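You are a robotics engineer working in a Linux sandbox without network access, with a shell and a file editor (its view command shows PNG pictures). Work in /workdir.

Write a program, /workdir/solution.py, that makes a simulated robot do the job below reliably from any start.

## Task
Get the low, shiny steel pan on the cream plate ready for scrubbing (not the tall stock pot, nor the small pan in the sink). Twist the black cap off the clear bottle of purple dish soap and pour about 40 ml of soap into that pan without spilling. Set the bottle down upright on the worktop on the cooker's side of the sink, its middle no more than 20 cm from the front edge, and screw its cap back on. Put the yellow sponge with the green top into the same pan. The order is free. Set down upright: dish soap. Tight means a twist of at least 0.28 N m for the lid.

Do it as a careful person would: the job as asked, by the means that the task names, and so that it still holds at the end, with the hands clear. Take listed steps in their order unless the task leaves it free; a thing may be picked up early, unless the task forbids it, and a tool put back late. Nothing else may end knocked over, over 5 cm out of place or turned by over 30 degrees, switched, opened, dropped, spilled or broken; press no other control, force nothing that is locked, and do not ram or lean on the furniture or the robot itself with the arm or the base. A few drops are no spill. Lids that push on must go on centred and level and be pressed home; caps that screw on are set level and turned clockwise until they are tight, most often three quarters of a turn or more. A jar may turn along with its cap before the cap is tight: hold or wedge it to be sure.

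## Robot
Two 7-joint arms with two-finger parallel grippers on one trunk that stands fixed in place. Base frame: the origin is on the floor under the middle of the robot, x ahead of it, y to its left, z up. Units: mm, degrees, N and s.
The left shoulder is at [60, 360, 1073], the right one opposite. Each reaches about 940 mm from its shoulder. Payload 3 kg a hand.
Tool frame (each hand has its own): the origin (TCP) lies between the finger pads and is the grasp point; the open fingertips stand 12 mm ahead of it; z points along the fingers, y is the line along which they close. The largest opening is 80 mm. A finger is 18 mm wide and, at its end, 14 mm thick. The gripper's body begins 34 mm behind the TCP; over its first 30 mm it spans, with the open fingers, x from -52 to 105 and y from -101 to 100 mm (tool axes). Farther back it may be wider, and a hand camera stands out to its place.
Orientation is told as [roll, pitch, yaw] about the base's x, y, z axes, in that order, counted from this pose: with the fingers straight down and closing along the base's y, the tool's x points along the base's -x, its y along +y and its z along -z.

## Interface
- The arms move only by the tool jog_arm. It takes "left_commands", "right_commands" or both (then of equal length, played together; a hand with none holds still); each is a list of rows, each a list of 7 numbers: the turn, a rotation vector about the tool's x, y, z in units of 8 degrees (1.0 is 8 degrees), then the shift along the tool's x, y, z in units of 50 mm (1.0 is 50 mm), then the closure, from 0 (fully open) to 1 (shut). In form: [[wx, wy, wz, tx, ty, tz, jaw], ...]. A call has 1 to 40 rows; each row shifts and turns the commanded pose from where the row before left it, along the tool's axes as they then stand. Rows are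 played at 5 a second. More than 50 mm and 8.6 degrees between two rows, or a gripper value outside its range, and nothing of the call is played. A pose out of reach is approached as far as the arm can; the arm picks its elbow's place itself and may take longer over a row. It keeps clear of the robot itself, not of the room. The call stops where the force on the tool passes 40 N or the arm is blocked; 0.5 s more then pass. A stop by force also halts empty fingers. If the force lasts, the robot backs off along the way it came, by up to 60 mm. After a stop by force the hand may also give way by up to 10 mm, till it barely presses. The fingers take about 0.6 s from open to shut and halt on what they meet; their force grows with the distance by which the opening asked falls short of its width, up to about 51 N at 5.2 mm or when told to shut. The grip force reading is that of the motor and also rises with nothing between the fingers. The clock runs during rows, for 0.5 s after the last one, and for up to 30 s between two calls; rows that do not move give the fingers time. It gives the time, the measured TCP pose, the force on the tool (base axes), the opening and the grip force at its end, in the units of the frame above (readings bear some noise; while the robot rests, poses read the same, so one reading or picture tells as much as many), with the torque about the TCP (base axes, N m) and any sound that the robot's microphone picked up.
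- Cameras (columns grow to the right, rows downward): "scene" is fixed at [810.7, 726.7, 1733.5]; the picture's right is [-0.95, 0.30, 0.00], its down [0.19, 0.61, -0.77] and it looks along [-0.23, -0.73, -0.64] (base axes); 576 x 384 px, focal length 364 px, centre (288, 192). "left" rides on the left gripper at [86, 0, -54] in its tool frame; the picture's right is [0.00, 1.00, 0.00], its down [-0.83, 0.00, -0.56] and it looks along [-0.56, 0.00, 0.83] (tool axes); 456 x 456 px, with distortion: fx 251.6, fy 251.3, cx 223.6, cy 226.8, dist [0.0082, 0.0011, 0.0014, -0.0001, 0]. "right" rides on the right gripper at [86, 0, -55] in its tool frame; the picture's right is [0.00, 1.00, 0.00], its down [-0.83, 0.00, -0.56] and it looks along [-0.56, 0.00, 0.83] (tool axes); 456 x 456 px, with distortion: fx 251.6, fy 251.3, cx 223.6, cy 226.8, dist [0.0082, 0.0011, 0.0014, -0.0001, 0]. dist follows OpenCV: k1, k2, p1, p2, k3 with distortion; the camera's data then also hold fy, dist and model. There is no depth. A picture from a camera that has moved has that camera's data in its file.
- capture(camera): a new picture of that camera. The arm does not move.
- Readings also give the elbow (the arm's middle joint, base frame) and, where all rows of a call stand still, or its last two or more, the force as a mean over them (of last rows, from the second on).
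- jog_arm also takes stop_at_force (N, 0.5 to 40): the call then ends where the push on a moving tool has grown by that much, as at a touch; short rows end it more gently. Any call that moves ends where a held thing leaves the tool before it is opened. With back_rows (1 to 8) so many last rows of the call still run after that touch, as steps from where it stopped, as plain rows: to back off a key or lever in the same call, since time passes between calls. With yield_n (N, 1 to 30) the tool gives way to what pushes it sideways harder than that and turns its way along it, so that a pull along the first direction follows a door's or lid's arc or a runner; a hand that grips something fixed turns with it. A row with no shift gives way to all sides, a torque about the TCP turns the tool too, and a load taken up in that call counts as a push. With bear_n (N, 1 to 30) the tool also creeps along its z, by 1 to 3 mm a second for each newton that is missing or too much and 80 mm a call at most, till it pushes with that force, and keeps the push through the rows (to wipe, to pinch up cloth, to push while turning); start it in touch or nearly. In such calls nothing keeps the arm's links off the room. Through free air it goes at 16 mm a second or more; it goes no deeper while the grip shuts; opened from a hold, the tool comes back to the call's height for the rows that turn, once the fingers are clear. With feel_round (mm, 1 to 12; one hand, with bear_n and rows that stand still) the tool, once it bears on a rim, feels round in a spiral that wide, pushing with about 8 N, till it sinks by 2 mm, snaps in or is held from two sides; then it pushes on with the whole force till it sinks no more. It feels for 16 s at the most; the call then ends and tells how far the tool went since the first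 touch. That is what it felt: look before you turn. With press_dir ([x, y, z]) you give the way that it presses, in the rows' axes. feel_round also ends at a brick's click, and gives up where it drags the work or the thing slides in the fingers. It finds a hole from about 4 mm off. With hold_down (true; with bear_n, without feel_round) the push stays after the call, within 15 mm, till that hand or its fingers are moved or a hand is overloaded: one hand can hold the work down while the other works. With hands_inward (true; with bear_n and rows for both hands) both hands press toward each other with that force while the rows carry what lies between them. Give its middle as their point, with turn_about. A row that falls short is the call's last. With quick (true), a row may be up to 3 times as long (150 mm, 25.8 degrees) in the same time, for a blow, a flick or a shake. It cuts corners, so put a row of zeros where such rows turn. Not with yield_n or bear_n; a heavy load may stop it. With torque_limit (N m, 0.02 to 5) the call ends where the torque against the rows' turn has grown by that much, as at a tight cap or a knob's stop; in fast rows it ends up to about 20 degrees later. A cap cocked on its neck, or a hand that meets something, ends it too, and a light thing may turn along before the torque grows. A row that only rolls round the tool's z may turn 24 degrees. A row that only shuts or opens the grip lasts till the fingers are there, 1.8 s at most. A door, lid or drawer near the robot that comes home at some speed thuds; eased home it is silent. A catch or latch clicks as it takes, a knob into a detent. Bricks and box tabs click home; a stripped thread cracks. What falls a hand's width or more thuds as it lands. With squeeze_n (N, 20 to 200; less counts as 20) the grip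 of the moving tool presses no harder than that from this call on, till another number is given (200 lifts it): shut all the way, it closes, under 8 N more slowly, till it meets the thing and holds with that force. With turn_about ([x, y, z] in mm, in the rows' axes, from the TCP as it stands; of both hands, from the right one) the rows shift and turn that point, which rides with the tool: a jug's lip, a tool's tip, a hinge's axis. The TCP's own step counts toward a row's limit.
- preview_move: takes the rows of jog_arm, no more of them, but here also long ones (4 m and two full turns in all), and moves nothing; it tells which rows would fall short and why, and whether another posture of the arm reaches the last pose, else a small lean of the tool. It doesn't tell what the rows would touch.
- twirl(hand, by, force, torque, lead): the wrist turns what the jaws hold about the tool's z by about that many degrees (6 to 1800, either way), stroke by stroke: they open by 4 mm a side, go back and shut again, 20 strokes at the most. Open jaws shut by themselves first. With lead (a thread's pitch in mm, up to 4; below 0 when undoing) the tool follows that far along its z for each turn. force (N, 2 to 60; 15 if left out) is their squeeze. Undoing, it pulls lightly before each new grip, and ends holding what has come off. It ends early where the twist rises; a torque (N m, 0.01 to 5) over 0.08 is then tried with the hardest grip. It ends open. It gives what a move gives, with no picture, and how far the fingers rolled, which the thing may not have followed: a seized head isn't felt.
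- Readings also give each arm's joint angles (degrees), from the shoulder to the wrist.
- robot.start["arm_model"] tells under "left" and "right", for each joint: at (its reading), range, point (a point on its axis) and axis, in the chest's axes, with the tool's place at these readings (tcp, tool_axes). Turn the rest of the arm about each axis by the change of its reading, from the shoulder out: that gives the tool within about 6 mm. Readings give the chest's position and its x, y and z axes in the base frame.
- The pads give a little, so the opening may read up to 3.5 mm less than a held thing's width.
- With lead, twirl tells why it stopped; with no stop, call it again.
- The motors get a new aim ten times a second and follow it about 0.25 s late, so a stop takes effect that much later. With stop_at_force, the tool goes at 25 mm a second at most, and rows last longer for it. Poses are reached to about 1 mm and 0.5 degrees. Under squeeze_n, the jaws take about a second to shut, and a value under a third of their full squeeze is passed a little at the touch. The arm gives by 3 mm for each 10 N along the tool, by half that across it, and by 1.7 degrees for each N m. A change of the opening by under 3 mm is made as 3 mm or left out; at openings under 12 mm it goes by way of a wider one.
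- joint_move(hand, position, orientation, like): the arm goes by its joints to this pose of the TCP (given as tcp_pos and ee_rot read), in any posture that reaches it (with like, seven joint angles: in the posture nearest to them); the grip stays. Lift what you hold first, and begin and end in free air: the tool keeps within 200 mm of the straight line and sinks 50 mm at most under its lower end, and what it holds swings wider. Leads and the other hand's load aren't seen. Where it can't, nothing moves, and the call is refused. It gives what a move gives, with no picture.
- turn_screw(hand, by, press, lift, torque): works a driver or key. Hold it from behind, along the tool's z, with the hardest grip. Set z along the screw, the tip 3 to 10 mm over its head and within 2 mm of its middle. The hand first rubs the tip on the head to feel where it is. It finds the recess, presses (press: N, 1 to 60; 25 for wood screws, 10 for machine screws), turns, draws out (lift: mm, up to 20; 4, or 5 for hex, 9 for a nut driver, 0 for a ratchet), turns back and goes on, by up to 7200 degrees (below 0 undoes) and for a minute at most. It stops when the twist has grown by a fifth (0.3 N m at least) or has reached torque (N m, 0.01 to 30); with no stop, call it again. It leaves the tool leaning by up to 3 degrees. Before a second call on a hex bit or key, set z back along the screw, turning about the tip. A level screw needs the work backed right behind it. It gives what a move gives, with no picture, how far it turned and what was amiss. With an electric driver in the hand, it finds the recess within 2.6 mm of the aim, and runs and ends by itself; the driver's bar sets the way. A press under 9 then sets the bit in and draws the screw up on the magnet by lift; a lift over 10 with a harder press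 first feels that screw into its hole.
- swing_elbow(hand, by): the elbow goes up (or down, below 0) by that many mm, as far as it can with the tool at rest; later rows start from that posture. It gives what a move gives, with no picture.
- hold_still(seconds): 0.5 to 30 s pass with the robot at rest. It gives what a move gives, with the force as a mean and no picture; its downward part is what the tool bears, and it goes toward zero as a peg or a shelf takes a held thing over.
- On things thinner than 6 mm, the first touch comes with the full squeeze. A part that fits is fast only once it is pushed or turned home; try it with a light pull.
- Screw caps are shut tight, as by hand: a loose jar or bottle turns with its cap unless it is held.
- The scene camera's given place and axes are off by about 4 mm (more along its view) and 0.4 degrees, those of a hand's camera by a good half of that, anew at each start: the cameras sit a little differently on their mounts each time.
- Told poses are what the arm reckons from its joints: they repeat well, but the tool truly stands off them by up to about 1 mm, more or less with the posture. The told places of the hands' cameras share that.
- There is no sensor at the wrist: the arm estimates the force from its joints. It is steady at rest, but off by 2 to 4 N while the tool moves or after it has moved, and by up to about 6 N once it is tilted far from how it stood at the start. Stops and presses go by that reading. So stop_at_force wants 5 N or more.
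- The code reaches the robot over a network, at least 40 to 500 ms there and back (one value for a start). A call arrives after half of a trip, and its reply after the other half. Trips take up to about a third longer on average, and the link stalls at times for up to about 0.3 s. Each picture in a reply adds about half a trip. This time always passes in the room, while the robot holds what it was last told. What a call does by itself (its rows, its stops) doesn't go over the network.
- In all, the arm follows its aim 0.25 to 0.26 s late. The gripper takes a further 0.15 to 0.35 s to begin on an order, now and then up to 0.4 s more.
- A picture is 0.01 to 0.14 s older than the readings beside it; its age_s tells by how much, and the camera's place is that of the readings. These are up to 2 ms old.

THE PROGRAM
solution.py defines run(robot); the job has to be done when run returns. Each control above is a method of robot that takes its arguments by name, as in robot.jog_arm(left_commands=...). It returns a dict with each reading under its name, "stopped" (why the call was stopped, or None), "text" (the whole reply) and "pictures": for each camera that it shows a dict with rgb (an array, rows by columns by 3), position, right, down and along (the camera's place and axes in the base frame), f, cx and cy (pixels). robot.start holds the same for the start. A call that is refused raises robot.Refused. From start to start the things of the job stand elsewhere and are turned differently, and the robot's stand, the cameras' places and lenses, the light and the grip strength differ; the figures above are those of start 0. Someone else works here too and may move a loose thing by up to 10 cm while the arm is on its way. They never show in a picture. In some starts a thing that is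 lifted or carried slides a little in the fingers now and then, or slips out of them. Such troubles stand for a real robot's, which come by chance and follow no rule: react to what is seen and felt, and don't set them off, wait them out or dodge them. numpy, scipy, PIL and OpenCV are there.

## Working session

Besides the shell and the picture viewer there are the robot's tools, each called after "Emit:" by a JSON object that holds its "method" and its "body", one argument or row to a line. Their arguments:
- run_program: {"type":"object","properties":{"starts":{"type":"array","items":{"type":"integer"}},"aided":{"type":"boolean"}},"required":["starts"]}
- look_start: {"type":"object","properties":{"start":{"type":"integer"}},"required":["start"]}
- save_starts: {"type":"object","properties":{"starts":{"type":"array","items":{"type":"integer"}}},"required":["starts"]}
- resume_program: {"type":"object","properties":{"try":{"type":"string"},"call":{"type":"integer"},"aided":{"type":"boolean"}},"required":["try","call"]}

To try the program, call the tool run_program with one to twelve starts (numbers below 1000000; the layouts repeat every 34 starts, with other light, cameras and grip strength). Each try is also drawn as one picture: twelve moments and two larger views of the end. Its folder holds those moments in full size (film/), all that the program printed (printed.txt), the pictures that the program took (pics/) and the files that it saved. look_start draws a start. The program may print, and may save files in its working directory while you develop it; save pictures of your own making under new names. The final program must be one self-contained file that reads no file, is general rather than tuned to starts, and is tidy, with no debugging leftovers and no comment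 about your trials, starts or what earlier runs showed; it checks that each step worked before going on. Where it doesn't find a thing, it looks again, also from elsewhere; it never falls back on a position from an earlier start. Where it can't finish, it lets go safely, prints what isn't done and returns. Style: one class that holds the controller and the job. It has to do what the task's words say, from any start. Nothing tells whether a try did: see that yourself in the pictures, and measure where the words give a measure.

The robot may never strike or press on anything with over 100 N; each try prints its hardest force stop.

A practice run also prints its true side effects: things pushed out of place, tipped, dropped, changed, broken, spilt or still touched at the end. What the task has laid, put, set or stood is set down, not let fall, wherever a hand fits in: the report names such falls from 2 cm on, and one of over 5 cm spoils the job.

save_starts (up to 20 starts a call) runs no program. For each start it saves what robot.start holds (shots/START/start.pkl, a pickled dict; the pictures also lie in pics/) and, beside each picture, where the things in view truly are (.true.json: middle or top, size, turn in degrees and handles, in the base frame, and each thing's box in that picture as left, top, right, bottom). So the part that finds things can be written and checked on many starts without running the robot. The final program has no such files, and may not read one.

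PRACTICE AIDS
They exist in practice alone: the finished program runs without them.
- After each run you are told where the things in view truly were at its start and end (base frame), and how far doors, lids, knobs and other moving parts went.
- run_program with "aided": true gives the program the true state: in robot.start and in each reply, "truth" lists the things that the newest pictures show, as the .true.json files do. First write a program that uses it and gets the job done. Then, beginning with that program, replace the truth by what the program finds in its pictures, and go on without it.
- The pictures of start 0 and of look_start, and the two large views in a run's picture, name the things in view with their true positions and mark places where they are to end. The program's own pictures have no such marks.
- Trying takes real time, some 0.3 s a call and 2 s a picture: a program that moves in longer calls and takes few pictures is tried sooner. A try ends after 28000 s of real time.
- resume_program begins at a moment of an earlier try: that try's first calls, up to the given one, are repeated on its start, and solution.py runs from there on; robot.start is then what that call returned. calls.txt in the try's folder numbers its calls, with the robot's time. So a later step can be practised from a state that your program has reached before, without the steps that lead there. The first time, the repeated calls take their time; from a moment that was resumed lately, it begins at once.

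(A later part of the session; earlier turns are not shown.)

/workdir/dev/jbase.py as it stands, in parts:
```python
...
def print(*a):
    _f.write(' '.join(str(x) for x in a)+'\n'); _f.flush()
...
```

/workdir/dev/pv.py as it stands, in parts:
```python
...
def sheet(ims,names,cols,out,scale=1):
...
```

Emit:
{"method": "run_program", "body": {
  "starts": [23482,24503,25524,26545,27566,28587,29608,30629,31650,32671,33692,34713]
}}

```text
start 23482: the program ran to its end; ended at 82 s after 51 calls; force stops 0; side effects: none; picture: runs/033_start23482/film.png
truly, at the start (base frame, mm): dish soap bottle middle [662.0, -177.0, 1051.0], turned -164.0 degrees; steel pan middle [895.0, 37.0, 956.0], turned -90.0 degrees; sink bench top [660.0, 80.0, 900.0], turned -90.0 degrees; sponge middle [612.0, 180.0, 916.0]; lid middle [662.0, -177.0, 1189.0], turned -164.0 degrees
truly, at the end (base frame, mm): dish soap bottle middle [662.0, -177.0, 1051.0], turned -164.0 degrees; steel pan middle [895.0, 37.0, 956.0], turned -90.0 degrees; sink bench top [660.0, 80.0, 900.0], turned -90.0 degrees; sponge middle [880.0, 40.0, 930.0]; lid middle [662.0, -177.0, 1189.0], turned -164.0 degrees; spoon middle [725.0, -10.0, 904.0], turned -70.0 degrees; stock pot middle [910.0, 328.0, 1047.0], turned -46.0 degrees; dinner plate middle [893.0, 34.0, 912.0], turned -90.0 degrees; dinner plate middle [895.0, 302.0, 919.0], turned -90.0 degrees; dinner plate middle [895.0, 302.0, 912.0], turned -90.0 degrees
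truly, parts that move: pot cupboard door turns from 0 (shut) to 100 (open) degrees: 0 at the start, 0 to 0 on the way, 0 at the end
Not done: placing the bottle and pouring (the bottle's cap could not be made out).

start 24503: the program ran to its end; ended at 321 s after 138 calls; force stops 0; side effects: none; picture: runs/033_start24503/film.png
truly, at the start (base frame, mm): dish soap bottle middle [662.0, -177.0, 1051.0], turned 104.0 degrees; steel pan middle [895.0, 37.0, 956.0], turned -90.0 degrees; sink bench top [660.0, 80.0, 900.0], turned -90.0 degrees; sponge middle [602.0, -21.0, 916.0]; lid middle [662.0, -177.0, 1189.0], turned 104.0 degrees
truly, at the end (base frame, mm): dish soap bottle middle [631.0, -184.0, 1051.0], turned 105.0 degrees; steel pan middle [895.0, 37.0, 956.0], turned -90.0 degrees; sink bench top [660.0, 80.0, 900.0], turned -90.0 degrees; sponge middle [884.0, 42.0, 931.0]; lid middle [631.0, -184.0, 1190.0], turned 21.0 degrees; spoon middle [725.0, -10.0, 904.0], turned -70.0 degrees; stock pot middle [910.0, 328.0, 1047.0], turned -46.0 degrees; dinner plate middle [893.0, 34.0, 912.0], turned -90.0 degrees; dinner plate middle [895.0, 302.0, 919.0], turned -90.0 degrees; dinner plate middle [895.0, 302.0, 912.0], turned -90.0 degrees
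truly, parts that move: cold tap turns from 0 (shut) to 90 (open) degrees: 0 at the start, 0 to 0 on the way, 0 at the end; tap spout turns from -70 (shut) to 70 (open) degrees: 22 at the start, 22 to 22 on the way, 22 at the end; sink window lock turns from 0 (shut) to 90 (open) degrees: 0 at the start, 0 to 0 on the way, 0 at the end
Poured 40 ml.

start 25524: the program ran to its end; ended at 281 s after 125 calls; force stops 0; side effects: none; picture: runs/033_start25524/film.png
truly, at the start (base frame, mm): dish soap bottle middle [575.0, -209.0, 1051.0], turned 84.0 degrees; steel pan middle [795.0, 37.0, 956.0], turned -90.0 degrees; sink bench top [560.0, 80.0, 900.0], turned -90.0 degrees; sponge middle [499.0, 303.0, 916.0]; lid middle [575.0, -209.0, 1189.0], turned 84.0 degrees
truly, at the end (base frame, mm): dish soap bottle middle [538.0, -183.0, 1051.0], turned 106.0 degrees; steel pan middle [795.0, 37.0, 956.0], turned -90.0 degrees; sink bench top [560.0, 80.0, 900.0], turned -90.0 degrees; sponge middle [785.0, 42.0, 931.0]; lid middle [538.0, -183.0, 1189.0], turned 17.0 degrees; spoon middle [625.0, -10.0, 904.0], turned -70.0 degrees; stock pot middle [810.0, 328.0, 1047.0], turned -46.0 degrees; dinner plate middle [793.0, 34.0, 912.0], turned -90.0 degrees; dinner plate middle [795.0, 302.0, 919.0], turned -90.0 degrees; dinner plate middle [795.0, 302.0, 912.0], turned -90.0 degrees
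truly, parts that move: cold tap turns from 0 (shut) to 90 (open) degrees: 0 at the start, 0 to 0 on the way, 0 at the end
Poured 38 ml.

start 26545: the program ran to its end; ended at 302 s after 140 calls; force stops 0; side effects: none; picture: runs/033_start26545/film.png
truly, at the start (base frame, mm): dish soap bottle middle [611.0, -188.0, 1051.0], turned -15.0 degrees; steel pan middle [845.0, 37.0, 956.0], turned -90.0 degrees; sink bench top [610.0, 80.0, 900.0], turned -90.0 degrees; sponge middle [566.0, 309.0, 916.0]; lid middle [611.0, -188.0, 1189.0], turned -15.0 degrees
truly, at the end (base frame, mm): dish soap bottle middle [594.0, -181.0, 1051.0], turned -75.0 degrees; steel pan middle [845.0, 37.0, 956.0], turned -90.0 degrees; sink bench top [610.0, 80.0, 900.0], turned -90.0 degrees; sponge middle [823.0, 40.0, 930.0]; lid middle [594.0, -181.0, 1190.0], turned -162.0 degrees; spoon middle [675.0, -10.0, 904.0], turned -70.0 degrees; stock pot middle [860.0, 328.0, 1047.0], turned -46.0 degrees; dinner plate middle [843.0, 34.0, 912.0], turned -90.0 degrees; dinner plate middle [845.0, 302.0, 919.0], turned -90.0 degrees; dinner plate middle [845.0, 302.0, 912.0], turned -90.0 degrees
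truly, parts that move: cold tap turns from 0 (shut) to 90 (open) degrees: 0 at the start, 0 to 0 on the way, 0 at the end; tap spout turns from -70 (shut) to 70 (open) degrees: 22 at the start, 22 to 22 on the way, 22 at the end; sink window lock turns from 0 (shut) to 90 (open) degrees: 0 at the start, 0 to 0 on the way, 0 at the end; back right ring dial turns from 0 (shut) to 210 (open) degrees: 0 at the start, 0 to 0 on the way, 0 at the end
Poured 40 ml.

start 27566: the program ran to its end; ended at 273 s after 123 calls; force stops 0; side effects: none; picture: runs/033_start27566/film.png
truly, at the start (base frame, mm): dish soap bottle middle [630.0, -180.0, 1051.0], turned -90.0 degrees; steel pan middle [845.0, 37.0, 956.0], turned -90.0 degrees; sink bench top [610.0, 80.0, 900.0], turned -90.0 degrees; sponge middle [574.0, 49.0, 916.0]; lid middle [630.0, -180.0, 1189.0], turned -90.0 degrees
truly, at the end (base frame, mm): dish soap bottle middle [585.0, -186.0, 1051.0], turned -74.0 degrees; steel pan middle [845.0, 37.0, 956.0], turned -90.0 degrees; sink bench top [610.0, 80.0, 900.0], turned -90.0 degrees; sponge middle [831.0, 40.0, 930.0]; lid middle [585.0, -186.0, 1189.0], turned -163.0 degrees; spoon middle [675.0, -10.0, 904.0], turned -70.0 degrees; stock pot middle [860.0, 328.0, 1047.0], turned -46.0 degrees; dinner plate middle [843.0, 34.0, 912.0], turned -90.0 degrees; dinner plate middle [845.0, 302.0, 919.0], turned -90.0 degrees; dinner plate middle [845.0, 302.0, 912.0], turned -90.0 degrees
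truly, parts that move: cold tap turns from 0 (shut) to 90 (open) degrees: 0 at the start, 0 to 0 on the way, 0 at the end; tap spout turns from -70 (shut) to 70 (open) degrees: 22 at the start, 22 to 22 on the way, 22 at the end; sink window lock turns from 0 (shut) to 90 (open) degrees: 0 at the start, 0 to 0 on the way, 0 at the end
Poured 40 ml.

start 28587: the program ran to its end; ended at 281 s after 119 calls; force stops 1, the hardest at 40 N; side effects: none; picture: runs/033_start28587/film.png
truly, at the start (base frame, mm): dish soap bottle middle [561.0, -179.0, 1051.0], turned -66.0 degrees; steel pan middle [795.0, 37.0, 956.0], turned -90.0 degrees; sink bench top [560.0, 80.0, 900.0], turned -90.0 degrees; sponge middle [492.0, 131.0, 916.0]; lid middle [561.0, -179.0, 1189.0], turned -66.0 degrees
truly, at the end (base frame, mm): dish soap bottle middle [539.0, -184.0, 1051.0], turned -76.0 degrees; steel pan middle [795.0, 37.0, 956.0], turned -90.0 degrees; sink bench top [560.0, 80.0, 900.0], turned -90.0 degrees; sponge middle [778.0, 40.0, 930.0]; lid middle [539.0, -184.0, 1190.0], turned -174.0 degrees; spoon middle [625.0, -10.0, 904.0], turned -70.0 degrees; stock pot middle [810.0, 328.0, 1047.0], turned -46.0 degrees; dinner plate middle [793.0, 34.0, 912.0], turned -90.0 degrees; dinner plate middle [795.0, 302.0, 919.0], turned -90.0 degrees; dinner plate middle [795.0, 302.0, 912.0], turned -90.0 degrees
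truly, parts that move: cold tap turns from 0 (shut) to 90 (open) degrees: 0 at the start, 0 to 0 on the way, 0 at the end; pot cupboard door turns from 0 (shut) to 100 (open) degrees: 0 at the start, 0 to 0 on the way, 0 at the end
Poured 39 ml.

start 29608: the program ran to its end; ended at 324 s after 128 calls; force stops 0; side effects: none; picture: runs/033_start29608/film.png
truly, at the start (base frame, mm): dish soap bottle middle [571.0, -267.0, 1051.0], turned -120.0 degrees; steel pan middle [795.0, -13.0, 956.0], turned -90.0 degrees; sink bench top [560.0, 30.0, 900.0], turned -90.0 degrees; sponge middle [501.0, 182.0, 916.0]; lid middle [571.0, -267.0, 1189.0], turned -120.0 degrees
truly, at the end (base frame, mm): dish soap bottle middle [537.0, -234.0, 1051.0], turned -73.0 degrees; steel pan middle [795.0, -13.0, 956.0], turned -90.0 degrees; sink bench top [560.0, 30.0, 900.0], turned -90.0 degrees; sponge middle [784.0, -8.0, 931.0]; lid middle [537.0, -234.0, 1190.0], turned -158.0 degrees; stock pot middle [810.0, 278.0, 1047.0], turned -46.0 degrees; spoon middle [625.0, -60.0, 904.0], turned -70.0 degrees; dinner plate middle [793.0, -16.0, 912.0], turned -90.0 degrees; dinner plate middle [795.0, 252.0, 919.0], turned -90.0 degrees; dinner plate middle [795.0, 252.0, 912.0], turned -90.0 degrees
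truly, parts that move: cold tap turns from 0 (shut) to 90 (open) degrees: 0 at the start, 0 to 0 on the way, 0 at the end; tap spout turns from -70 (shut) to 70 (open) degrees: 22 at the start, 22 to 22 on the way, 22 at the end; sink window lock turns from 0 (shut) to 90 (open) degrees: 0 at the start, 0 to 0 on the way, 0 at the end
Poured 41 ml.

start 30629: the program ran to its end; ended at 285 s after 123 calls; force stops 0; side effects: sponge was let fall 2 cm into its place; picture: runs/033_start30629/film.png
truly, at the start (base frame, mm): dish soap bottle middle [680.0, -180.0, 1051.0], turned -90.0 degrees; steel pan middle [895.0, 37.0, 956.0], turned -90.0 degrees; sink bench top [660.0, 80.0, 900.0], turned -90.0 degrees; sponge middle [609.0, 338.0, 916.0]; lid middle [680.0, -180.0, 1189.0], turned -90.0 degrees
truly, at the end (base frame, mm): dish soap bottle middle [634.0, -188.0, 1051.0], turned -75.0 degrees; steel pan middle [895.0, 37.0, 956.0], turned -90.0 degrees; sink bench top [660.0, 80.0, 900.0], turned -90.0 degrees; sponge middle [891.0, 40.0, 931.0]; lid middle [634.0, -188.0, 1190.0], turned -161.0 degrees; spoon middle [725.0, -10.0, 904.0], turned -70.0 degrees; stock pot middle [910.0, 328.0, 1047.0], turned -46.0 degrees; dinner plate middle [893.0, 34.0, 912.0], turned -90.0 degrees; dinner plate middle [895.0, 302.0, 919.0], turned -90.0 degrees; dinner plate middle [895.0, 302.0, 912.0], turned -90.0 degrees
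truly, parts that move: cold tap turns from 0 (shut) to 90 (open) degrees: 0 at the start, 0 to 0 on the way, 0 at the end; tap spout turns from -70 (shut) to 70 (open) degrees: 22 at the start, 22 to 22 on the way, 22 at the end; sink window lock turns from 0 (shut) to 90 (open) degrees: 0 at the start, 0 to 0 on the way, 0 at the end
Poured 41 ml.

start 31650: the program ran to its end; ended at 297 s after 126 calls; force stops 0; side effects: none; picture: runs/033_start31650/film.png
truly, at the start (base frame, mm): dish soap bottle middle [621.0, -264.0, 1051.0], turned 66.0 degrees; steel pan middle [845.0, -13.0, 956.0], turned -90.0 degrees; sink bench top [610.0, 30.0, 900.0], turned -90.0 degrees; sponge middle [542.0, 174.0, 916.0]; lid middle [621.0, -264.0, 1189.0], turned 66.0 degrees
truly, at the end (base frame, mm): dish soap bottle middle [584.0, -237.0, 1051.0], turned 106.0 degrees; steel pan middle [845.0, -13.0, 956.0], turned -90.0 degrees; sink bench top [610.0, 30.0, 900.0], turned -90.0 degrees; sponge middle [836.0, -6.0, 931.0]; lid middle [584.0, -237.0, 1190.0], turned 24.0 degrees; stock pot middle [860.0, 278.0, 1047.0], turned -46.0 degrees; spoon middle [675.0, -60.0, 904.0], turned -70.0 degrees; dinner plate middle [843.0, -16.0, 912.0], turned -90.0 degrees; dinner plate middle [845.0, 252.0, 919.0], turned -90.0 degrees; dinner plate middle [845.0, 252.0, 912.0], turned -90.0 degrees
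truly, parts that move: cold tap turns from 0 (shut) to 90 (open) degrees: 0 at the start, 0 to 0 on the way, 0 at the end; tap spout turns from -70 (shut) to 70 (open) degrees: 22 at the start, 22 to 22 on the way, 22 at the end; sink window lock turns from 0 (shut) to 90 (open) degrees: 0 at the start, 0 to 0 on the way, 0 at the end
Poured 42 ml.

start 32671: the program ran to its end; ended at 268 s after 122 calls; force stops 1, the hardest at 40 N; side effects: none; picture: runs/033_start32671/film.png
truly, at the start (base frame, mm): dish soap bottle middle [680.0, -130.0, 1051.0], turned -90.0 degrees; steel pan middle [895.0, 87.0, 956.0], turned -90.0 degrees; sink bench top [660.0, 130.0, 900.0], turned -90.0 degrees; sponge middle [620.0, 232.0, 916.0]; lid middle [680.0, -130.0, 1189.0], turned -90.0 degrees
truly, at the end (base frame, mm): dish soap bottle middle [629.0, -132.0, 1051.0], turned -74.0 degrees; steel pan middle [895.0, 87.0, 956.0], turned -90.0 degrees; sink bench top [660.0, 130.0, 900.0], turned -90.0 degrees; sponge middle [879.0, 88.0, 930.0]; lid middle [629.0, -132.0, 1190.0], turned -172.0 degrees; spoon middle [725.0, 40.0, 904.0], turned -70.0 degrees; stock pot middle [910.0, 378.0, 1047.0], turned -46.0 degrees; dinner plate middle [893.0, 84.0, 912.0], turned -90.0 degrees; dinner plate middle [895.0, 352.0, 919.0], turned -90.0 degrees; dinner plate middle [895.0, 352.0, 912.0], turned -90.0 degrees
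truly, parts that move: cold tap turns from 0 (shut) to 90 (open) degrees: 0 at the start, 0 to 0 on the way, 0 at the end; tap spout turns from -70 (shut) to 70 (open) degrees: 22 at the start, 22 to 22 on the way, 22 at the end; sink window lock turns from 0 (shut) to 90 (open) degrees: 0 at the start, 0 to 0 on the way, 0 at the end
Poured 40 ml.

start 33692: the program ran to its end; ended at 223 s after 110 calls; force stops 0; side effects: none; picture: runs/033_start33692/film.png
truly, at the start (base frame, mm): dish soap bottle middle [630.0, -180.0, 1051.0], turned -90.0 degrees; steel pan middle [845.0, 37.0, 956.0], turned -90.0 degrees; sink bench top [610.0, 80.0, 900.0], turned -90.0 degrees; sponge middle [564.0, 195.0, 916.0]; lid middle [630.0, -180.0, 1189.0], turned -90.0 degrees
truly, at the end (base frame, mm): dish soap bottle middle [579.0, -221.0, 1051.0], turned -69.0 degrees; steel pan middle [845.0, 37.0, 956.0], turned -90.0 degrees; sink bench top [610.0, 80.0, 900.0], turned -90.0 degrees; sponge middle [829.0, 45.0, 931.0]; lid middle [532.0, -45.0, 917.0], turned 27.0 degrees; spoon middle [675.0, -10.0, 904.0], turned -70.0 degrees; stock pot middle [860.0, 328.0, 1047.0], turned -46.0 degrees; dinner plate middle [843.0, 34.0, 912.0], turned -90.0 degrees; dinner plate middle [845.0, 302.0, 919.0], turned -90.0 degrees; dinner plate middle [845.0, 302.0, 912.0], turned -90.0 degrees
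truly, parts that move: cold tap turns from 0 (shut) to 90 (open) degrees: 0 at the start, 0 to 0 on the way, 0 at the end; tap spout turns from -70 (shut) to 70 (open) degrees: 22 at the start, 22 to 22 on the way, 22 at the end; sink window lock turns from 0 (shut) to 90 (open) degrees: 0 at the start, 0 to 0 on the way, 0 at the end
Not done: pouring the soap (the bottle's neck could not be made out).
Not done: screwing the cap on (the bottle's neck could not be made out).

start 34713: the program ran to its end; ended at 291 s after 122 calls; force stops 0; side effects: none; picture: runs/033_start34713/film.png
truly, at the start (base frame, mm): dish soap bottle middle [630.0, -230.0, 1051.0], turned -90.0 degrees; steel pan middle [845.0, -13.0, 956.0], turned -90.0 degrees; sink bench top [610.0, 30.0, 900.0], turned -90.0 degrees; sponge middle [545.0, 163.0, 916.0]; lid middle [630.0, -230.0, 1189.0], turned -90.0 degrees
truly, at the end (base frame, mm): dish soap bottle middle [583.0, -230.0, 1051.0], turned -71.0 degrees; steel pan middle [845.0, -13.0, 956.0], turned -90.0 degrees; sink bench top [610.0, 30.0, 900.0], turned -90.0 degrees; sponge middle [830.0, -10.0, 930.0]; lid middle [583.0, -230.0, 1190.0], turned -159.0 degrees; stock pot middle [860.0, 278.0, 1047.0], turned -46.0 degrees; spoon middle [675.0, -60.0, 904.0], turned -70.0 degrees; dinner plate middle [843.0, -16.0, 912.0], turned -90.0 degrees; dinner plate middle [845.0, 252.0, 919.0], turned -90.0 degrees; dinner plate middle [845.0, 252.0, 912.0], turned -90.0 degrees
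truly, parts that move: cold tap turns from 0 (shut) to 90 (open) degrees: 0 at the start, 0 to 0 on the way, 0 at the end
Poured 37 ml.
```

```bash
cd /workdir; ls runs/033_start23482/pics/*.png | xargs -n1 basename | tr '\n' ' '; echo; ls runs/033_start33692/pics/*.png | xargs -n1 basename | tr '\n' ' '; echo; cat > dev/tile.py <<'E'
import sys,glob,cv2,numpy as np
d=sys.argv[1];names=sys.argv[3:];n=int(sys.argv[2])
fs=[f for f in sorted(glob.glob(f'/workdir/runs/{d}/pics/*.png')) if 'scene' not in f and(not names or f.split('/')[-1][:3] in names)]
ims=[cv2.putText(cv2.imread(f),f.split('/')[-1],(5,18),0,.6,(0,255,255),2) for f in fs]
while len(ims)%n: ims.append(0*ims[0])
cv2.imwrite('/workdir/dev/sheet.png',np.vstack([np.hstack(ims[i:i+n]) for i in range(0,len(ims),n)]))
E
python dev/tile.py 033_start23482 4; grep twirl runs/033_start28587/calls.txt runs/033_start32671/calls.txt
```

```text
000_left.png 000_right.png 000_scene.png 005_right.png 007_right.png 010_right.png 012_right.png 015_right.png 017_right.png 020_right.png 022_right.png 025_right.png 027_right.png 030_right.png 032_right.png 035_right.png 037_right.png 039_right.png 047_left.png 053_left.png 056_left.png 062_left.png 
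000_left.png 000_right.png 000_scene.png 005_right.png 007_right.png 019_right.png 021_right.png 024_right.png 031_right.png 037_right.png 046_right.png 053_right.png 055_right.png 059_right.png 063_right.png 066_right.png 070_right.png 073_right.png 077_right.png 080_right.png 084_right.png 095_right.png 097_right.png 099_right.png 101_right.png 103_right.png 105_right.png 119_left.png 125_left.png 127_left.png 133_left.png 
runs/033_start28587/calls.txt:33 86.0 s twirl
runs/033_start28587/calls.txt:94 234.4 s twirl
runs/033_start32671/calls.txt:33 83.7 s twirl
runs/033_start32671/calls.txt:97 226.2 s twirl
```

View /workdir/dev/sheet.png

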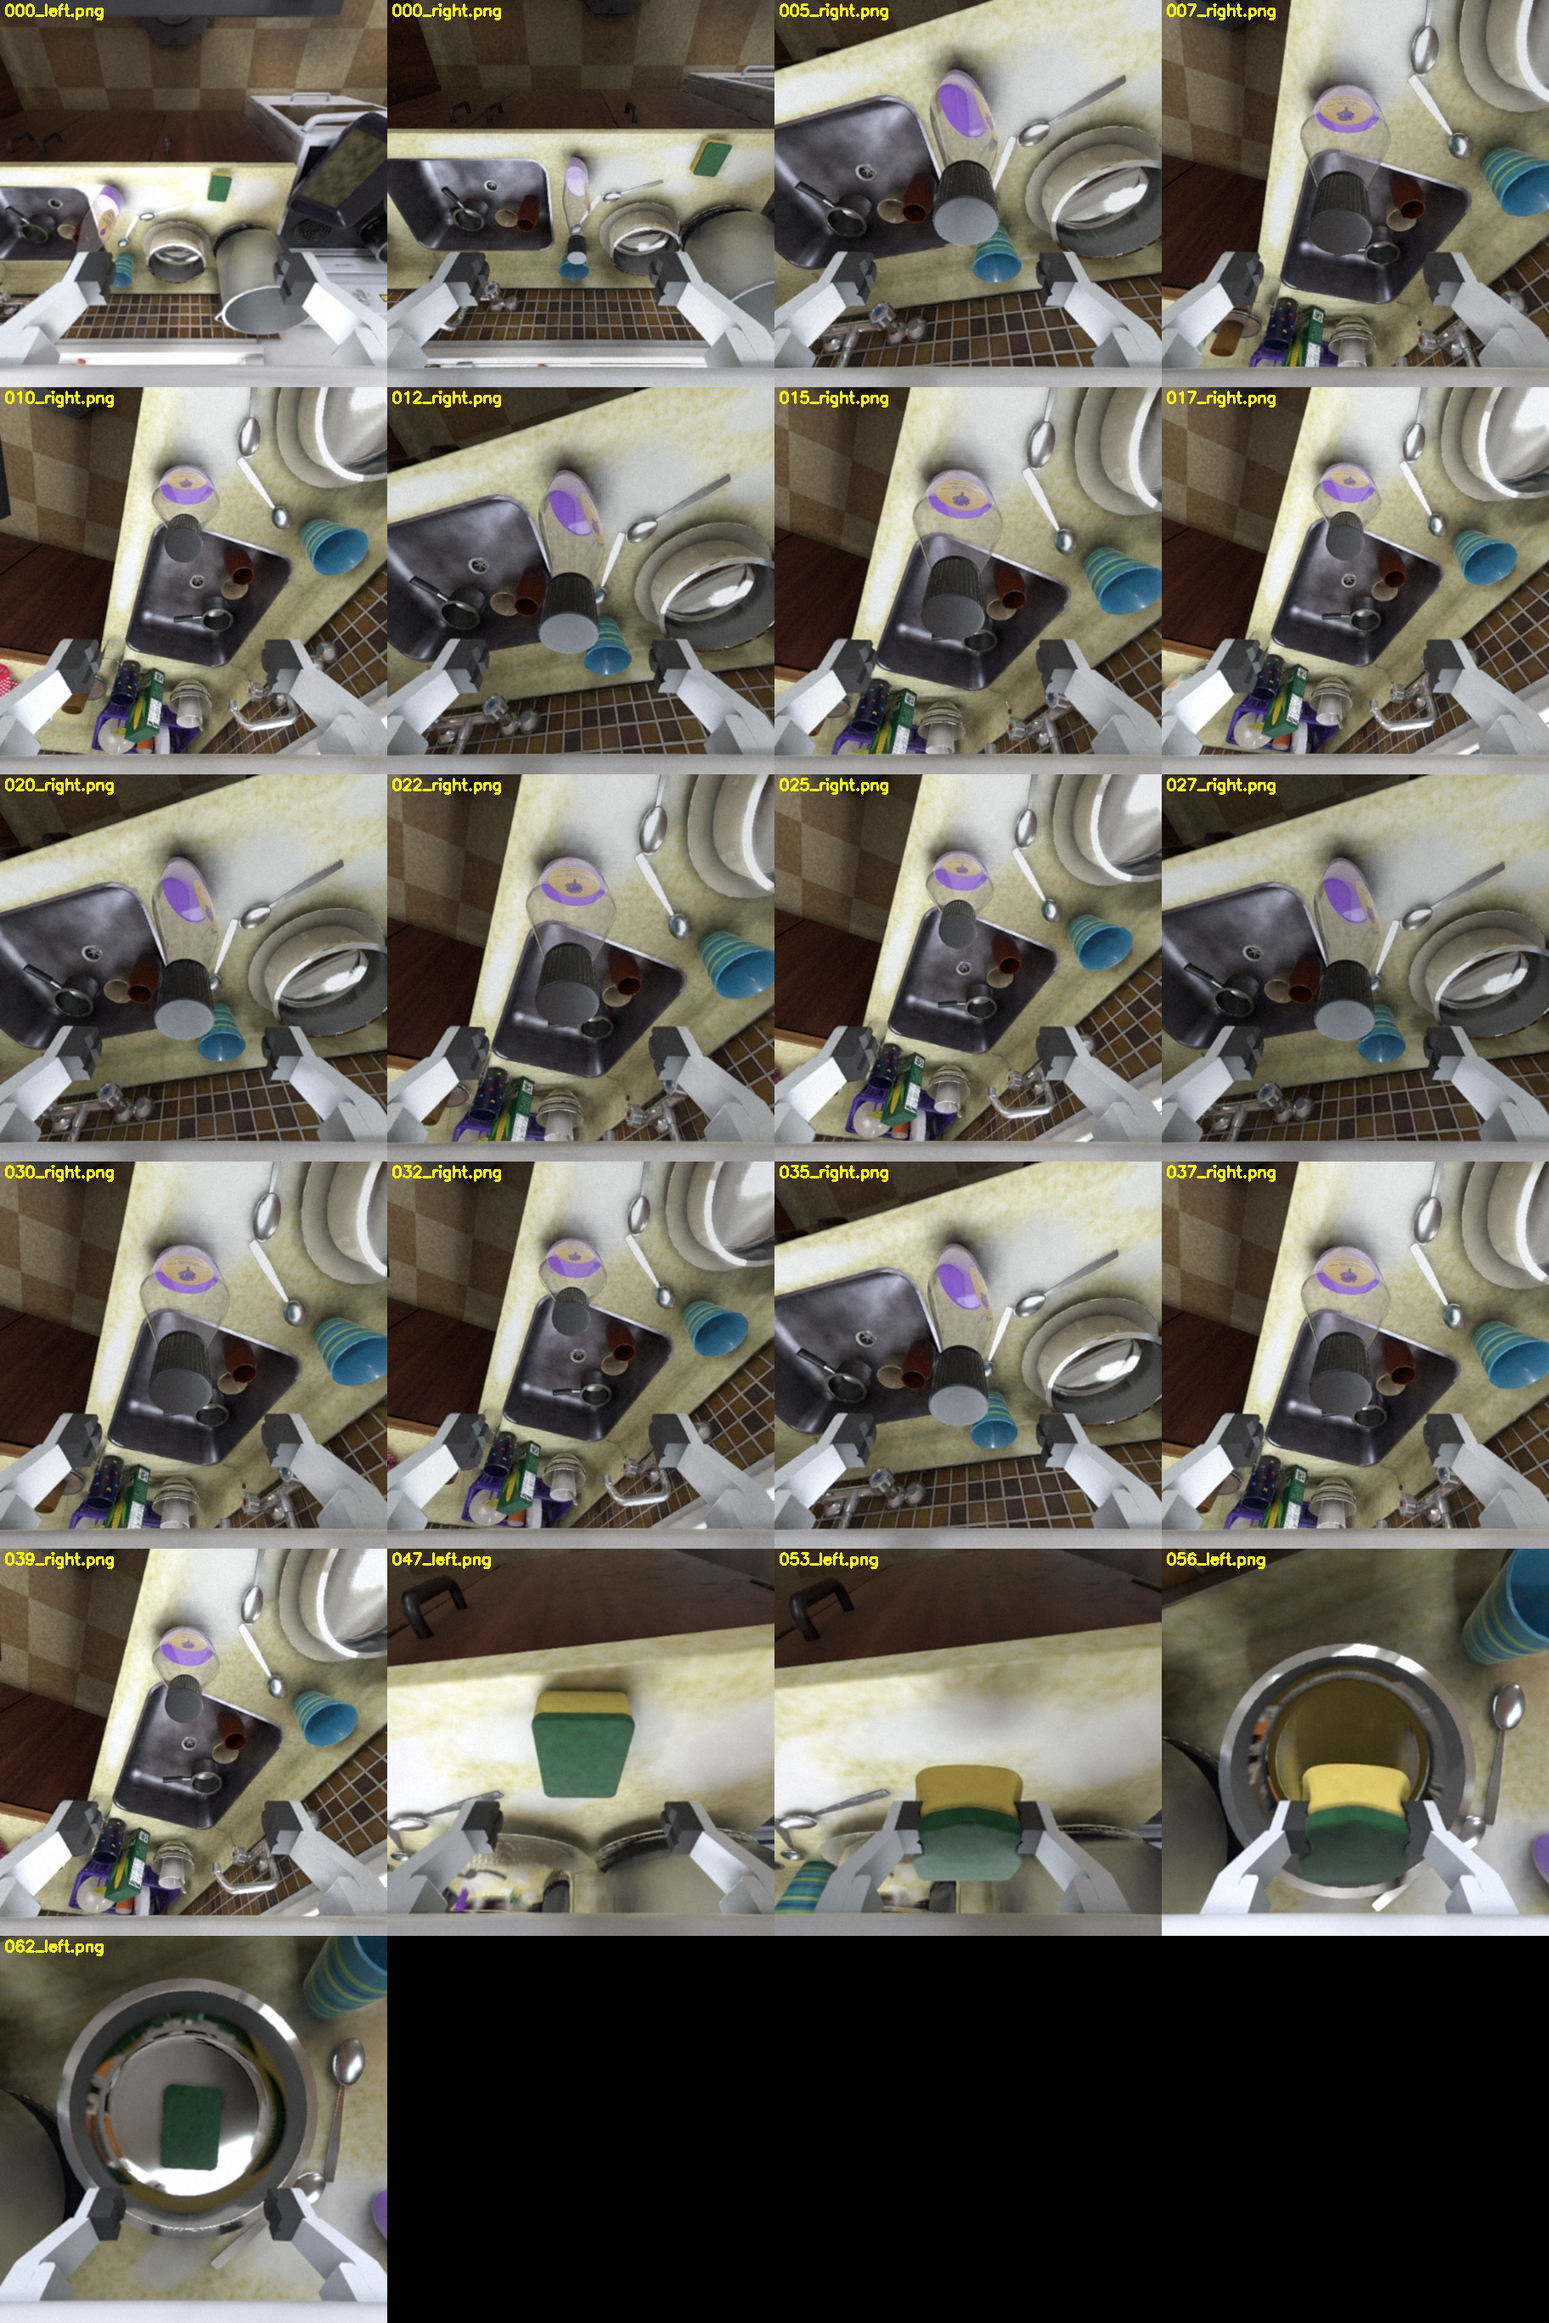

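```bash
cd /workdir; python dev/tile.py 033_start33692 4 046 053 055 077 080 084 095 097 099 101 103 105; sed -n '80,108p' runs/033_start33692/calls.txt | tr '\n' ';'
```

```text
80 167.0 s capture;81 168.1 s jog_arm;82 168.2 s capture;83 169.2 s jog_arm;84 169.3 s capture;85 170.4 s jog_arm;86 170.5 s capture;87 172.0 s jog_arm;88 174.4 s jog_arm;89 177.2 s jog_arm;90 182.9 s jog_arm;91 185.7 s jog_arm;92 187.3 s jog_arm;93 190.2 s jog_arm;94 193.5 s jog_arm;95 196.7 s joint_move;96 199.2 s jog_arm;97 199.3 s capture;98 200.2 s jog_arm;99 202.4 s jog_arm;100 203.6 s jog_arm;101 205.2 s jog_arm;102 205.4 s capture;103 211.9 s jog_arm;104 212.0 s capture;105 213.7 s jog_arm;106 217.7 s jog_arm;107 219.1 s jog_arm;108 221.2 s jog_arm;
```

View /workdir/dev/sheet.png

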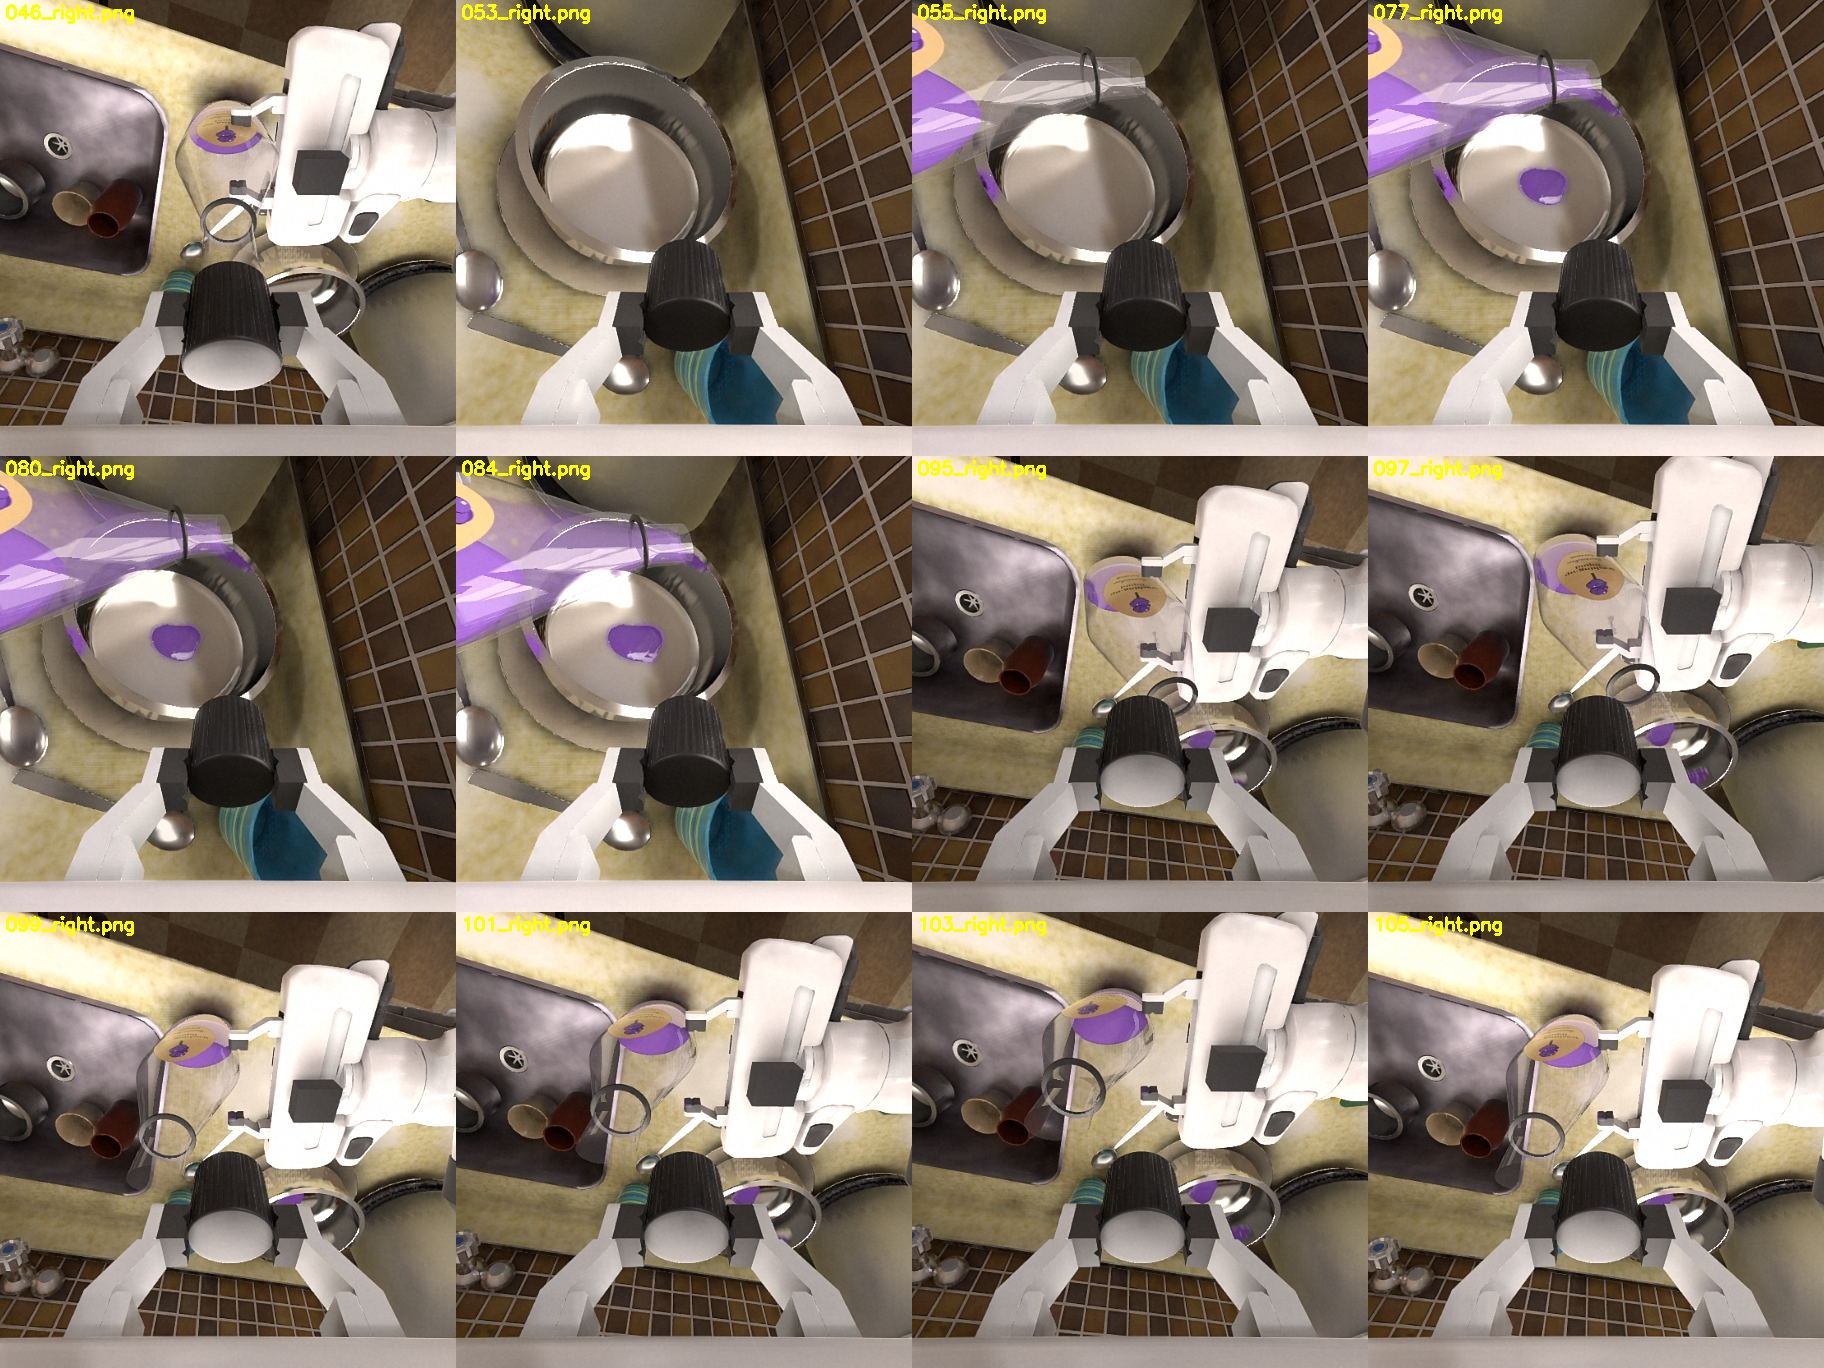

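```bash
cd /workdir; sed -n '33,80p' runs/033_start33692/calls.txt | tr '\n' ';'; cat > solution.py <<'E'
def run(robot):
    r=robot.start
    for h in('left','right'): print(h,r[h+'_tcp_pos'],r[h+'_ee_rot'],r[h+'_force'],r[h+'_wrist_torque'],r[h+'_opening'],r['stopped'])
    r=robot.capture(camera='scene')
    print([(t['name'],t['centre'],t.get('yaw'),t.get('tilt'),t.get('foot_top_z')) for t in r['truth'] if t['name'] in('lid','dish soap bottle')])
E
```

```text
33 85.6 s twirl;34 87.2 s jog_arm;35 93.1 s jog_arm;36 93.2 s capture;37 95.8 s jog_arm;38 97.2 s jog_arm;39 99.4 s jog_arm;40 105.2 s jog_arm;41 105.3 s capture;42 109.6 s jog_arm;43 109.7 s capture;44 111.4 s jog_arm;45 113.6 s hold_still;46 113.7 s capture;47 115.4 s jog_arm;48 117.5 s hold_still;49 117.6 s capture;50 119.3 s jog_arm;51 121.5 s hold_still;52 121.6 s capture;53 123.3 s jog_arm;54 125.4 s hold_still;55 125.6 s capture;56 127.3 s jog_arm;57 129.4 s hold_still;58 129.5 s capture;59 131.2 s jog_arm;60 133.3 s hold_still;61 133.5 s capture;62 135.3 s jog_arm;63 137.4 s hold_still;64 137.5 s capture;65 140.0 s jog_arm;66 142.2 s hold_still;67 142.3 s capture;68 143.2 s jog_arm;69 145.8 s hold_still;70 148.8 s jog_arm;71 154.4 s jog_arm;72 157.2 s jog_arm;73 161.6 s jog_arm;74 162.8 s jog_arm;75 164.4 s jog_arm;76 164.5 s capture;77 165.6 s jog_arm;78 165.7 s capture;79 166.9 s jog_arm;80 167.0 s capture;
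```

Emit:
{"method": "resume_program", "body": {
  "try": "033_start33692",
  "call": 61,
  "aided": true
}}

```text
start 33692: the program ran to its end; ended at 134 s after 1 calls; force stops 0; side effects: dish soap tipped; dish soap is still touched; dish soap/cap is still touched; picture: runs/034_start33692/film.png
truly, at the start (base frame, mm): dish soap bottle middle [630.0, -180.0, 1051.0], turned -90.0 degrees; steel pan middle [845.0, 37.0, 956.0], turned -90.0 degrees; sink bench top [610.0, 80.0, 900.0], turned -90.0 degrees; sponge middle [564.0, 195.0, 916.0]; lid middle [630.0, -180.0, 1189.0], turned -90.0 degrees
truly, at the end (base frame, mm): dish soap bottle middle [697.0, 2.0, 1075.0], turned -75.0 degrees; steel pan middle [845.0, 37.0, 956.0], turned -90.0 degrees; sink bench top [610.0, 80.0, 900.0], turned -90.0 degrees; sponge middle [564.0, 195.0, 916.0]; lid middle [817.0, -102.0, 1112.0], turned 0.0 degrees; spoon middle [675.0, -10.0, 904.0], turned -70.0 degrees; spoon middle [778.0, -150.0, 904.0], turned -28.0 degrees; mug middle [941.0, -191.0, 953.0], turned -18.0 degrees; dinner plate middle [843.0, 34.0, 912.0], turned -90.0 degrees; agate pebble middle [1054.0, -272.0, 1225.0], turned -81.0 degrees; stock pot middle [860.0, 328.0, 1047.0], turned -46.0 degrees; dinner plate middle [845.0, 302.0, 919.0], turned -90.0 degrees; dinner plate middle [845.0, 302.0, 912.0], turned -90.0 degrees; cold tap middle [963.0, -450.0, 1052.0], turned to 0.0 degrees (shut 0.0, open 90.0); sink window lock middle [1106.0, -279.0, 1295.0], turned to 0.0 degrees (shut 0.0, open 90.0); brown jar middle [835.0, -360.0, 815.0], turned -90.0 degrees
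truly, parts that move: cold tap turns from 0 (shut) to 90 (open) degrees: 0 at the start, 0 to 0 on the way, 0 at the end; tap spout turns from -70 (shut) to 70 (open) degrees: 22 at the start, 22 to 22 on the way, 22 at the end; sink window lock turns from 0 (shut) to 90 (open) degrees: 0 at the start, 0 to 0 on the way, 0 at the end
left [688.9, 16.0, 1075.1] [-89.9, -5.4, 14.7] [1.5, 1.0, -3.0] [0.03, -0.59, -0.68] 59.2 None
right [811.1, -115.0, 1121.2] [35.9, 45.3, -69.2] [2.2, -2.8, 1.0] [-0.01, -0.3, 0.22] 32.2 None
[('dish soap bottle', [697.0, 2.0, 1075.0], -75.0, 84, [1029.0, 1121.0]), ('lid', [817.0, -102.0, 1112.0], 0.0, 55, [1083.0, 1141.0])]
```

Emit:
{"method": "resume_program", "body": {
  "try": "033_start33692",
  "call": 64,
  "aided": true
}}

```text
start 33692: the program ran to its end; ended at 138 s after 1 calls; force stops 0; side effects: dish soap tipped; dish soap is still touched; dish soap/cap is still touched; picture: runs/035_start33692/film.png
truly, at the start (base frame, mm): dish soap bottle middle [630.0, -180.0, 1051.0], turned -90.0 degrees; steel pan middle [845.0, 37.0, 956.0], turned -90.0 degrees; sink bench top [610.0, 80.0, 900.0], turned -90.0 degrees; sponge middle [564.0, 195.0, 916.0]; lid middle [630.0, -180.0, 1189.0], turned -90.0 degrees
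truly, at the end (base frame, mm): dish soap bottle middle [696.0, 2.0, 1075.0], turned -75.0 degrees; steel pan middle [845.0, 37.0, 956.0], turned -90.0 degrees; sponge middle [564.0, 195.0, 916.0]; lid middle [817.0, -102.0, 1112.0], turned 0.0 degrees; spoon middle [675.0, -10.0, 904.0], turned -70.0 degrees; spoon middle [778.0, -150.0, 904.0], turned -28.0 degrees; mug middle [941.0, -191.0, 953.0], turned -18.0 degrees; dinner plate middle [843.0, 34.0, 912.0], turned -90.0 degrees; agate pebble middle [1054.0, -272.0, 1225.0], turned -81.0 degrees; stock pot middle [860.0, 328.0, 1047.0], turned -46.0 degrees; dinner plate middle [845.0, 302.0, 919.0], turned -90.0 degrees; dinner plate middle [845.0, 302.0, 912.0], turned -90.0 degrees; cold tap middle [963.0, -450.0, 1052.0], turned to 0.0 degrees (shut 0.0, open 90.0); sink window lock middle [1106.0, -279.0, 1295.0], turned to 0.0 degrees (shut 0.0, open 90.0); brown jar middle [835.0, -360.0, 815.0], turned -90.0 degrees; soap sliver middle [1038.0, -482.0, 1222.0], turned -85.0 degrees
truly, parts that move: cold tap turns from 0 (shut) to 90 (open) degrees: 0 at the start, 0 to 0 on the way, 0 at the end; sink window lock turns from 0 (shut) to 90 (open) degrees: 0 at the start, 0 to 0 on the way, 0 at the end
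left [688.3, 16.1, 1074.8] [-89.9, -5.6, 14.9] [1.7, 1.4, -1.2] [0.14, -0.54, -0.58] 59.2 None
right [810.9, -115.0, 1121.2] [35.9, 45.3, -69.2] [2.2, -2.8, 1.0] [-0.02, -0.3, 0.22] 32.2 None
[('dish soap bottle', [696.0, 2.0, 1075.0], -75.0, 84, [1028.0, 1121.0]), ('lid', [817.0, -102.0, 1112.0], 0.0, 55, [1083.0, 1141.0])]
```

Emit:
{"method": "resume_program", "body": {
  "try": "033_start33692",
  "call": 67,
  "aided": true
}}

```text
start 33692: the program ran to its end; ended at 142 s after 1 calls; force stops 0; side effects: dish soap tipped; dish soap is still touched; dish soap/cap is still touched; picture: runs/036_start33692/film.png
truly, at the start (base frame, mm): dish soap bottle middle [630.0, -180.0, 1051.0], turned -90.0 degrees; steel pan middle [845.0, 37.0, 956.0], turned -90.0 degrees; sink bench top [610.0, 80.0, 900.0], turned -90.0 degrees; sponge middle [564.0, 195.0, 916.0]; lid middle [630.0, -180.0, 1189.0], turned -90.0 degrees
truly, at the end (base frame, mm): dish soap bottle middle [696.0, 2.0, 1075.0], turned -75.0 degrees; steel pan middle [845.0, 37.0, 956.0], turned -90.0 degrees; sponge middle [564.0, 195.0, 916.0]; lid middle [817.0, -102.0, 1112.0], turned 0.0 degrees; spoon middle [675.0, -10.0, 904.0], turned -70.0 degrees; spoon middle [778.0, -150.0, 904.0], turned -28.0 degrees; mug middle [941.0, -191.0, 953.0], turned -18.0 degrees; dinner plate middle [843.0, 34.0, 912.0], turned -90.0 degrees; agate pebble middle [1054.0, -272.0, 1225.0], turned -81.0 degrees; stock pot middle [860.0, 328.0, 1047.0], turned -46.0 degrees; dinner plate middle [845.0, 302.0, 919.0], turned -90.0 degrees; dinner plate middle [845.0, 302.0, 912.0], turned -90.0 degrees; cold tap middle [963.0, -450.0, 1052.0], turned to 0.0 degrees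 (shut 0.0, open 90.0); sink window lock middle [1106.0, -279.0, 1295.0], turned to 0.0 degrees (shut 0.0, open 90.0); brown jar middle [835.0, -360.0, 815.0], turned -90.0 degrees; soap sliver middle [1038.0, -482.0, 1222.0], turned -85.0 degrees
truly, parts that move: cold tap turns from 0 (shut) to 90 (open) degrees: 0 at the start, 0 to 0 on the way, 0 at the end; sink window lock turns from 0 (shut) to 90 (open) degrees: 0 at the start, 0 to 0 on the way, 0 at the end
left [688.7, 16.2, 1074.9] [-90.1, -5.5, 14.9] [2.1, 0.8, -1.1] [0.03, -0.36, -0.58] 59.2 None
right [810.9, -115.0, 1121.2] [35.9, 45.3, -69.2] [2.1, -3.2, 0.7] [0.03, -0.27, 0.24] 32.2 None
[('dish soap bottle', [696.0, 2.0, 1075.0], -75.0, 84, [1029.0, 1121.0]), ('lid', [817.0, -102.0, 1112.0], 0.0, 55, [1083.0, 1141.0])]
```

Emit:
{"method": "resume_program", "body": {
  "try": "033_start33692",
  "call": 72,
  "aided": true
}}

```text
start 33692: the program ran to its end; ended at 157 s after 1 calls; force stops 0; side effects: dish soap is still touched; dish soap/cap is still touched; picture: runs/037_start33692/film.png
truly, at the start (base frame, mm): dish soap bottle middle [630.0, -180.0, 1051.0], turned -90.0 degrees; steel pan middle [845.0, 37.0, 956.0], turned -90.0 degrees; sink bench top [610.0, 80.0, 900.0], turned -90.0 degrees; sponge middle [564.0, 195.0, 916.0]; lid middle [630.0, -180.0, 1189.0], turned -90.0 degrees
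truly, at the end (base frame, mm): dish soap bottle middle [585.0, -187.0, 1094.0], turned -75.0 degrees; steel pan middle [845.0, 37.0, 956.0], turned -90.0 degrees; sink bench top [610.0, 80.0, 900.0], turned -90.0 degrees; sponge middle [564.0, 195.0, 916.0]; lid middle [606.0, -340.0, 1223.0], turned 128.0 degrees; spoon middle [675.0, -10.0, 904.0], turned -70.0 degrees; spoon middle [778.0, -150.0, 904.0], turned -28.0 degrees; dinner plate middle [843.0, 34.0, 912.0], turned -90.0 degrees; mug middle [941.0, -191.0, 953.0], turned -18.0 degrees; tap spout middle [935.0, -558.0, 1141.0], turned to 22.0 degrees (shut -70.0, open 70.0); cold tap middle [963.0, -450.0, 1052.0], turned to 0.0 degrees (shut 0.0, open 90.0); brown jar middle [835.0, -360.0, 815.0], turned -90.0 degrees
truly, parts that move: cold tap turns from 0 (shut) to 90 (open) degrees: 0 at the start, 0 to 0 on the way, 0 at the end; sink window lock turns from 0 (shut) to 90 (open) degrees: 0 at the start, 0 to 0 on the way, 0 at the end; tap spout turns from -70 (shut) to 70 (open) degrees: 22 at the start, 22 to 22 on the way, 22 at the end
left [580.0, -166.9, 1091.5] [119.2, -90.0, 165.9] [2.0, 2.6, -1.5] [0.11, -0.2, -0.79] 57.6 None
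right [604.5, -340.7, 1239.1] [0.0, -0.1, 29.8] [-0.7, -1.6, 0.2] [0.02, -0.05, -0.02] 32.2 None
[('dish soap bottle', [585.0, -187.0, 1094.0], -75.0, 2, [941.0, 1247.0]), ('lid', [606.0, -340.0, 1223.0], 128.0, 0, [1206.0, 1240.0])]
```

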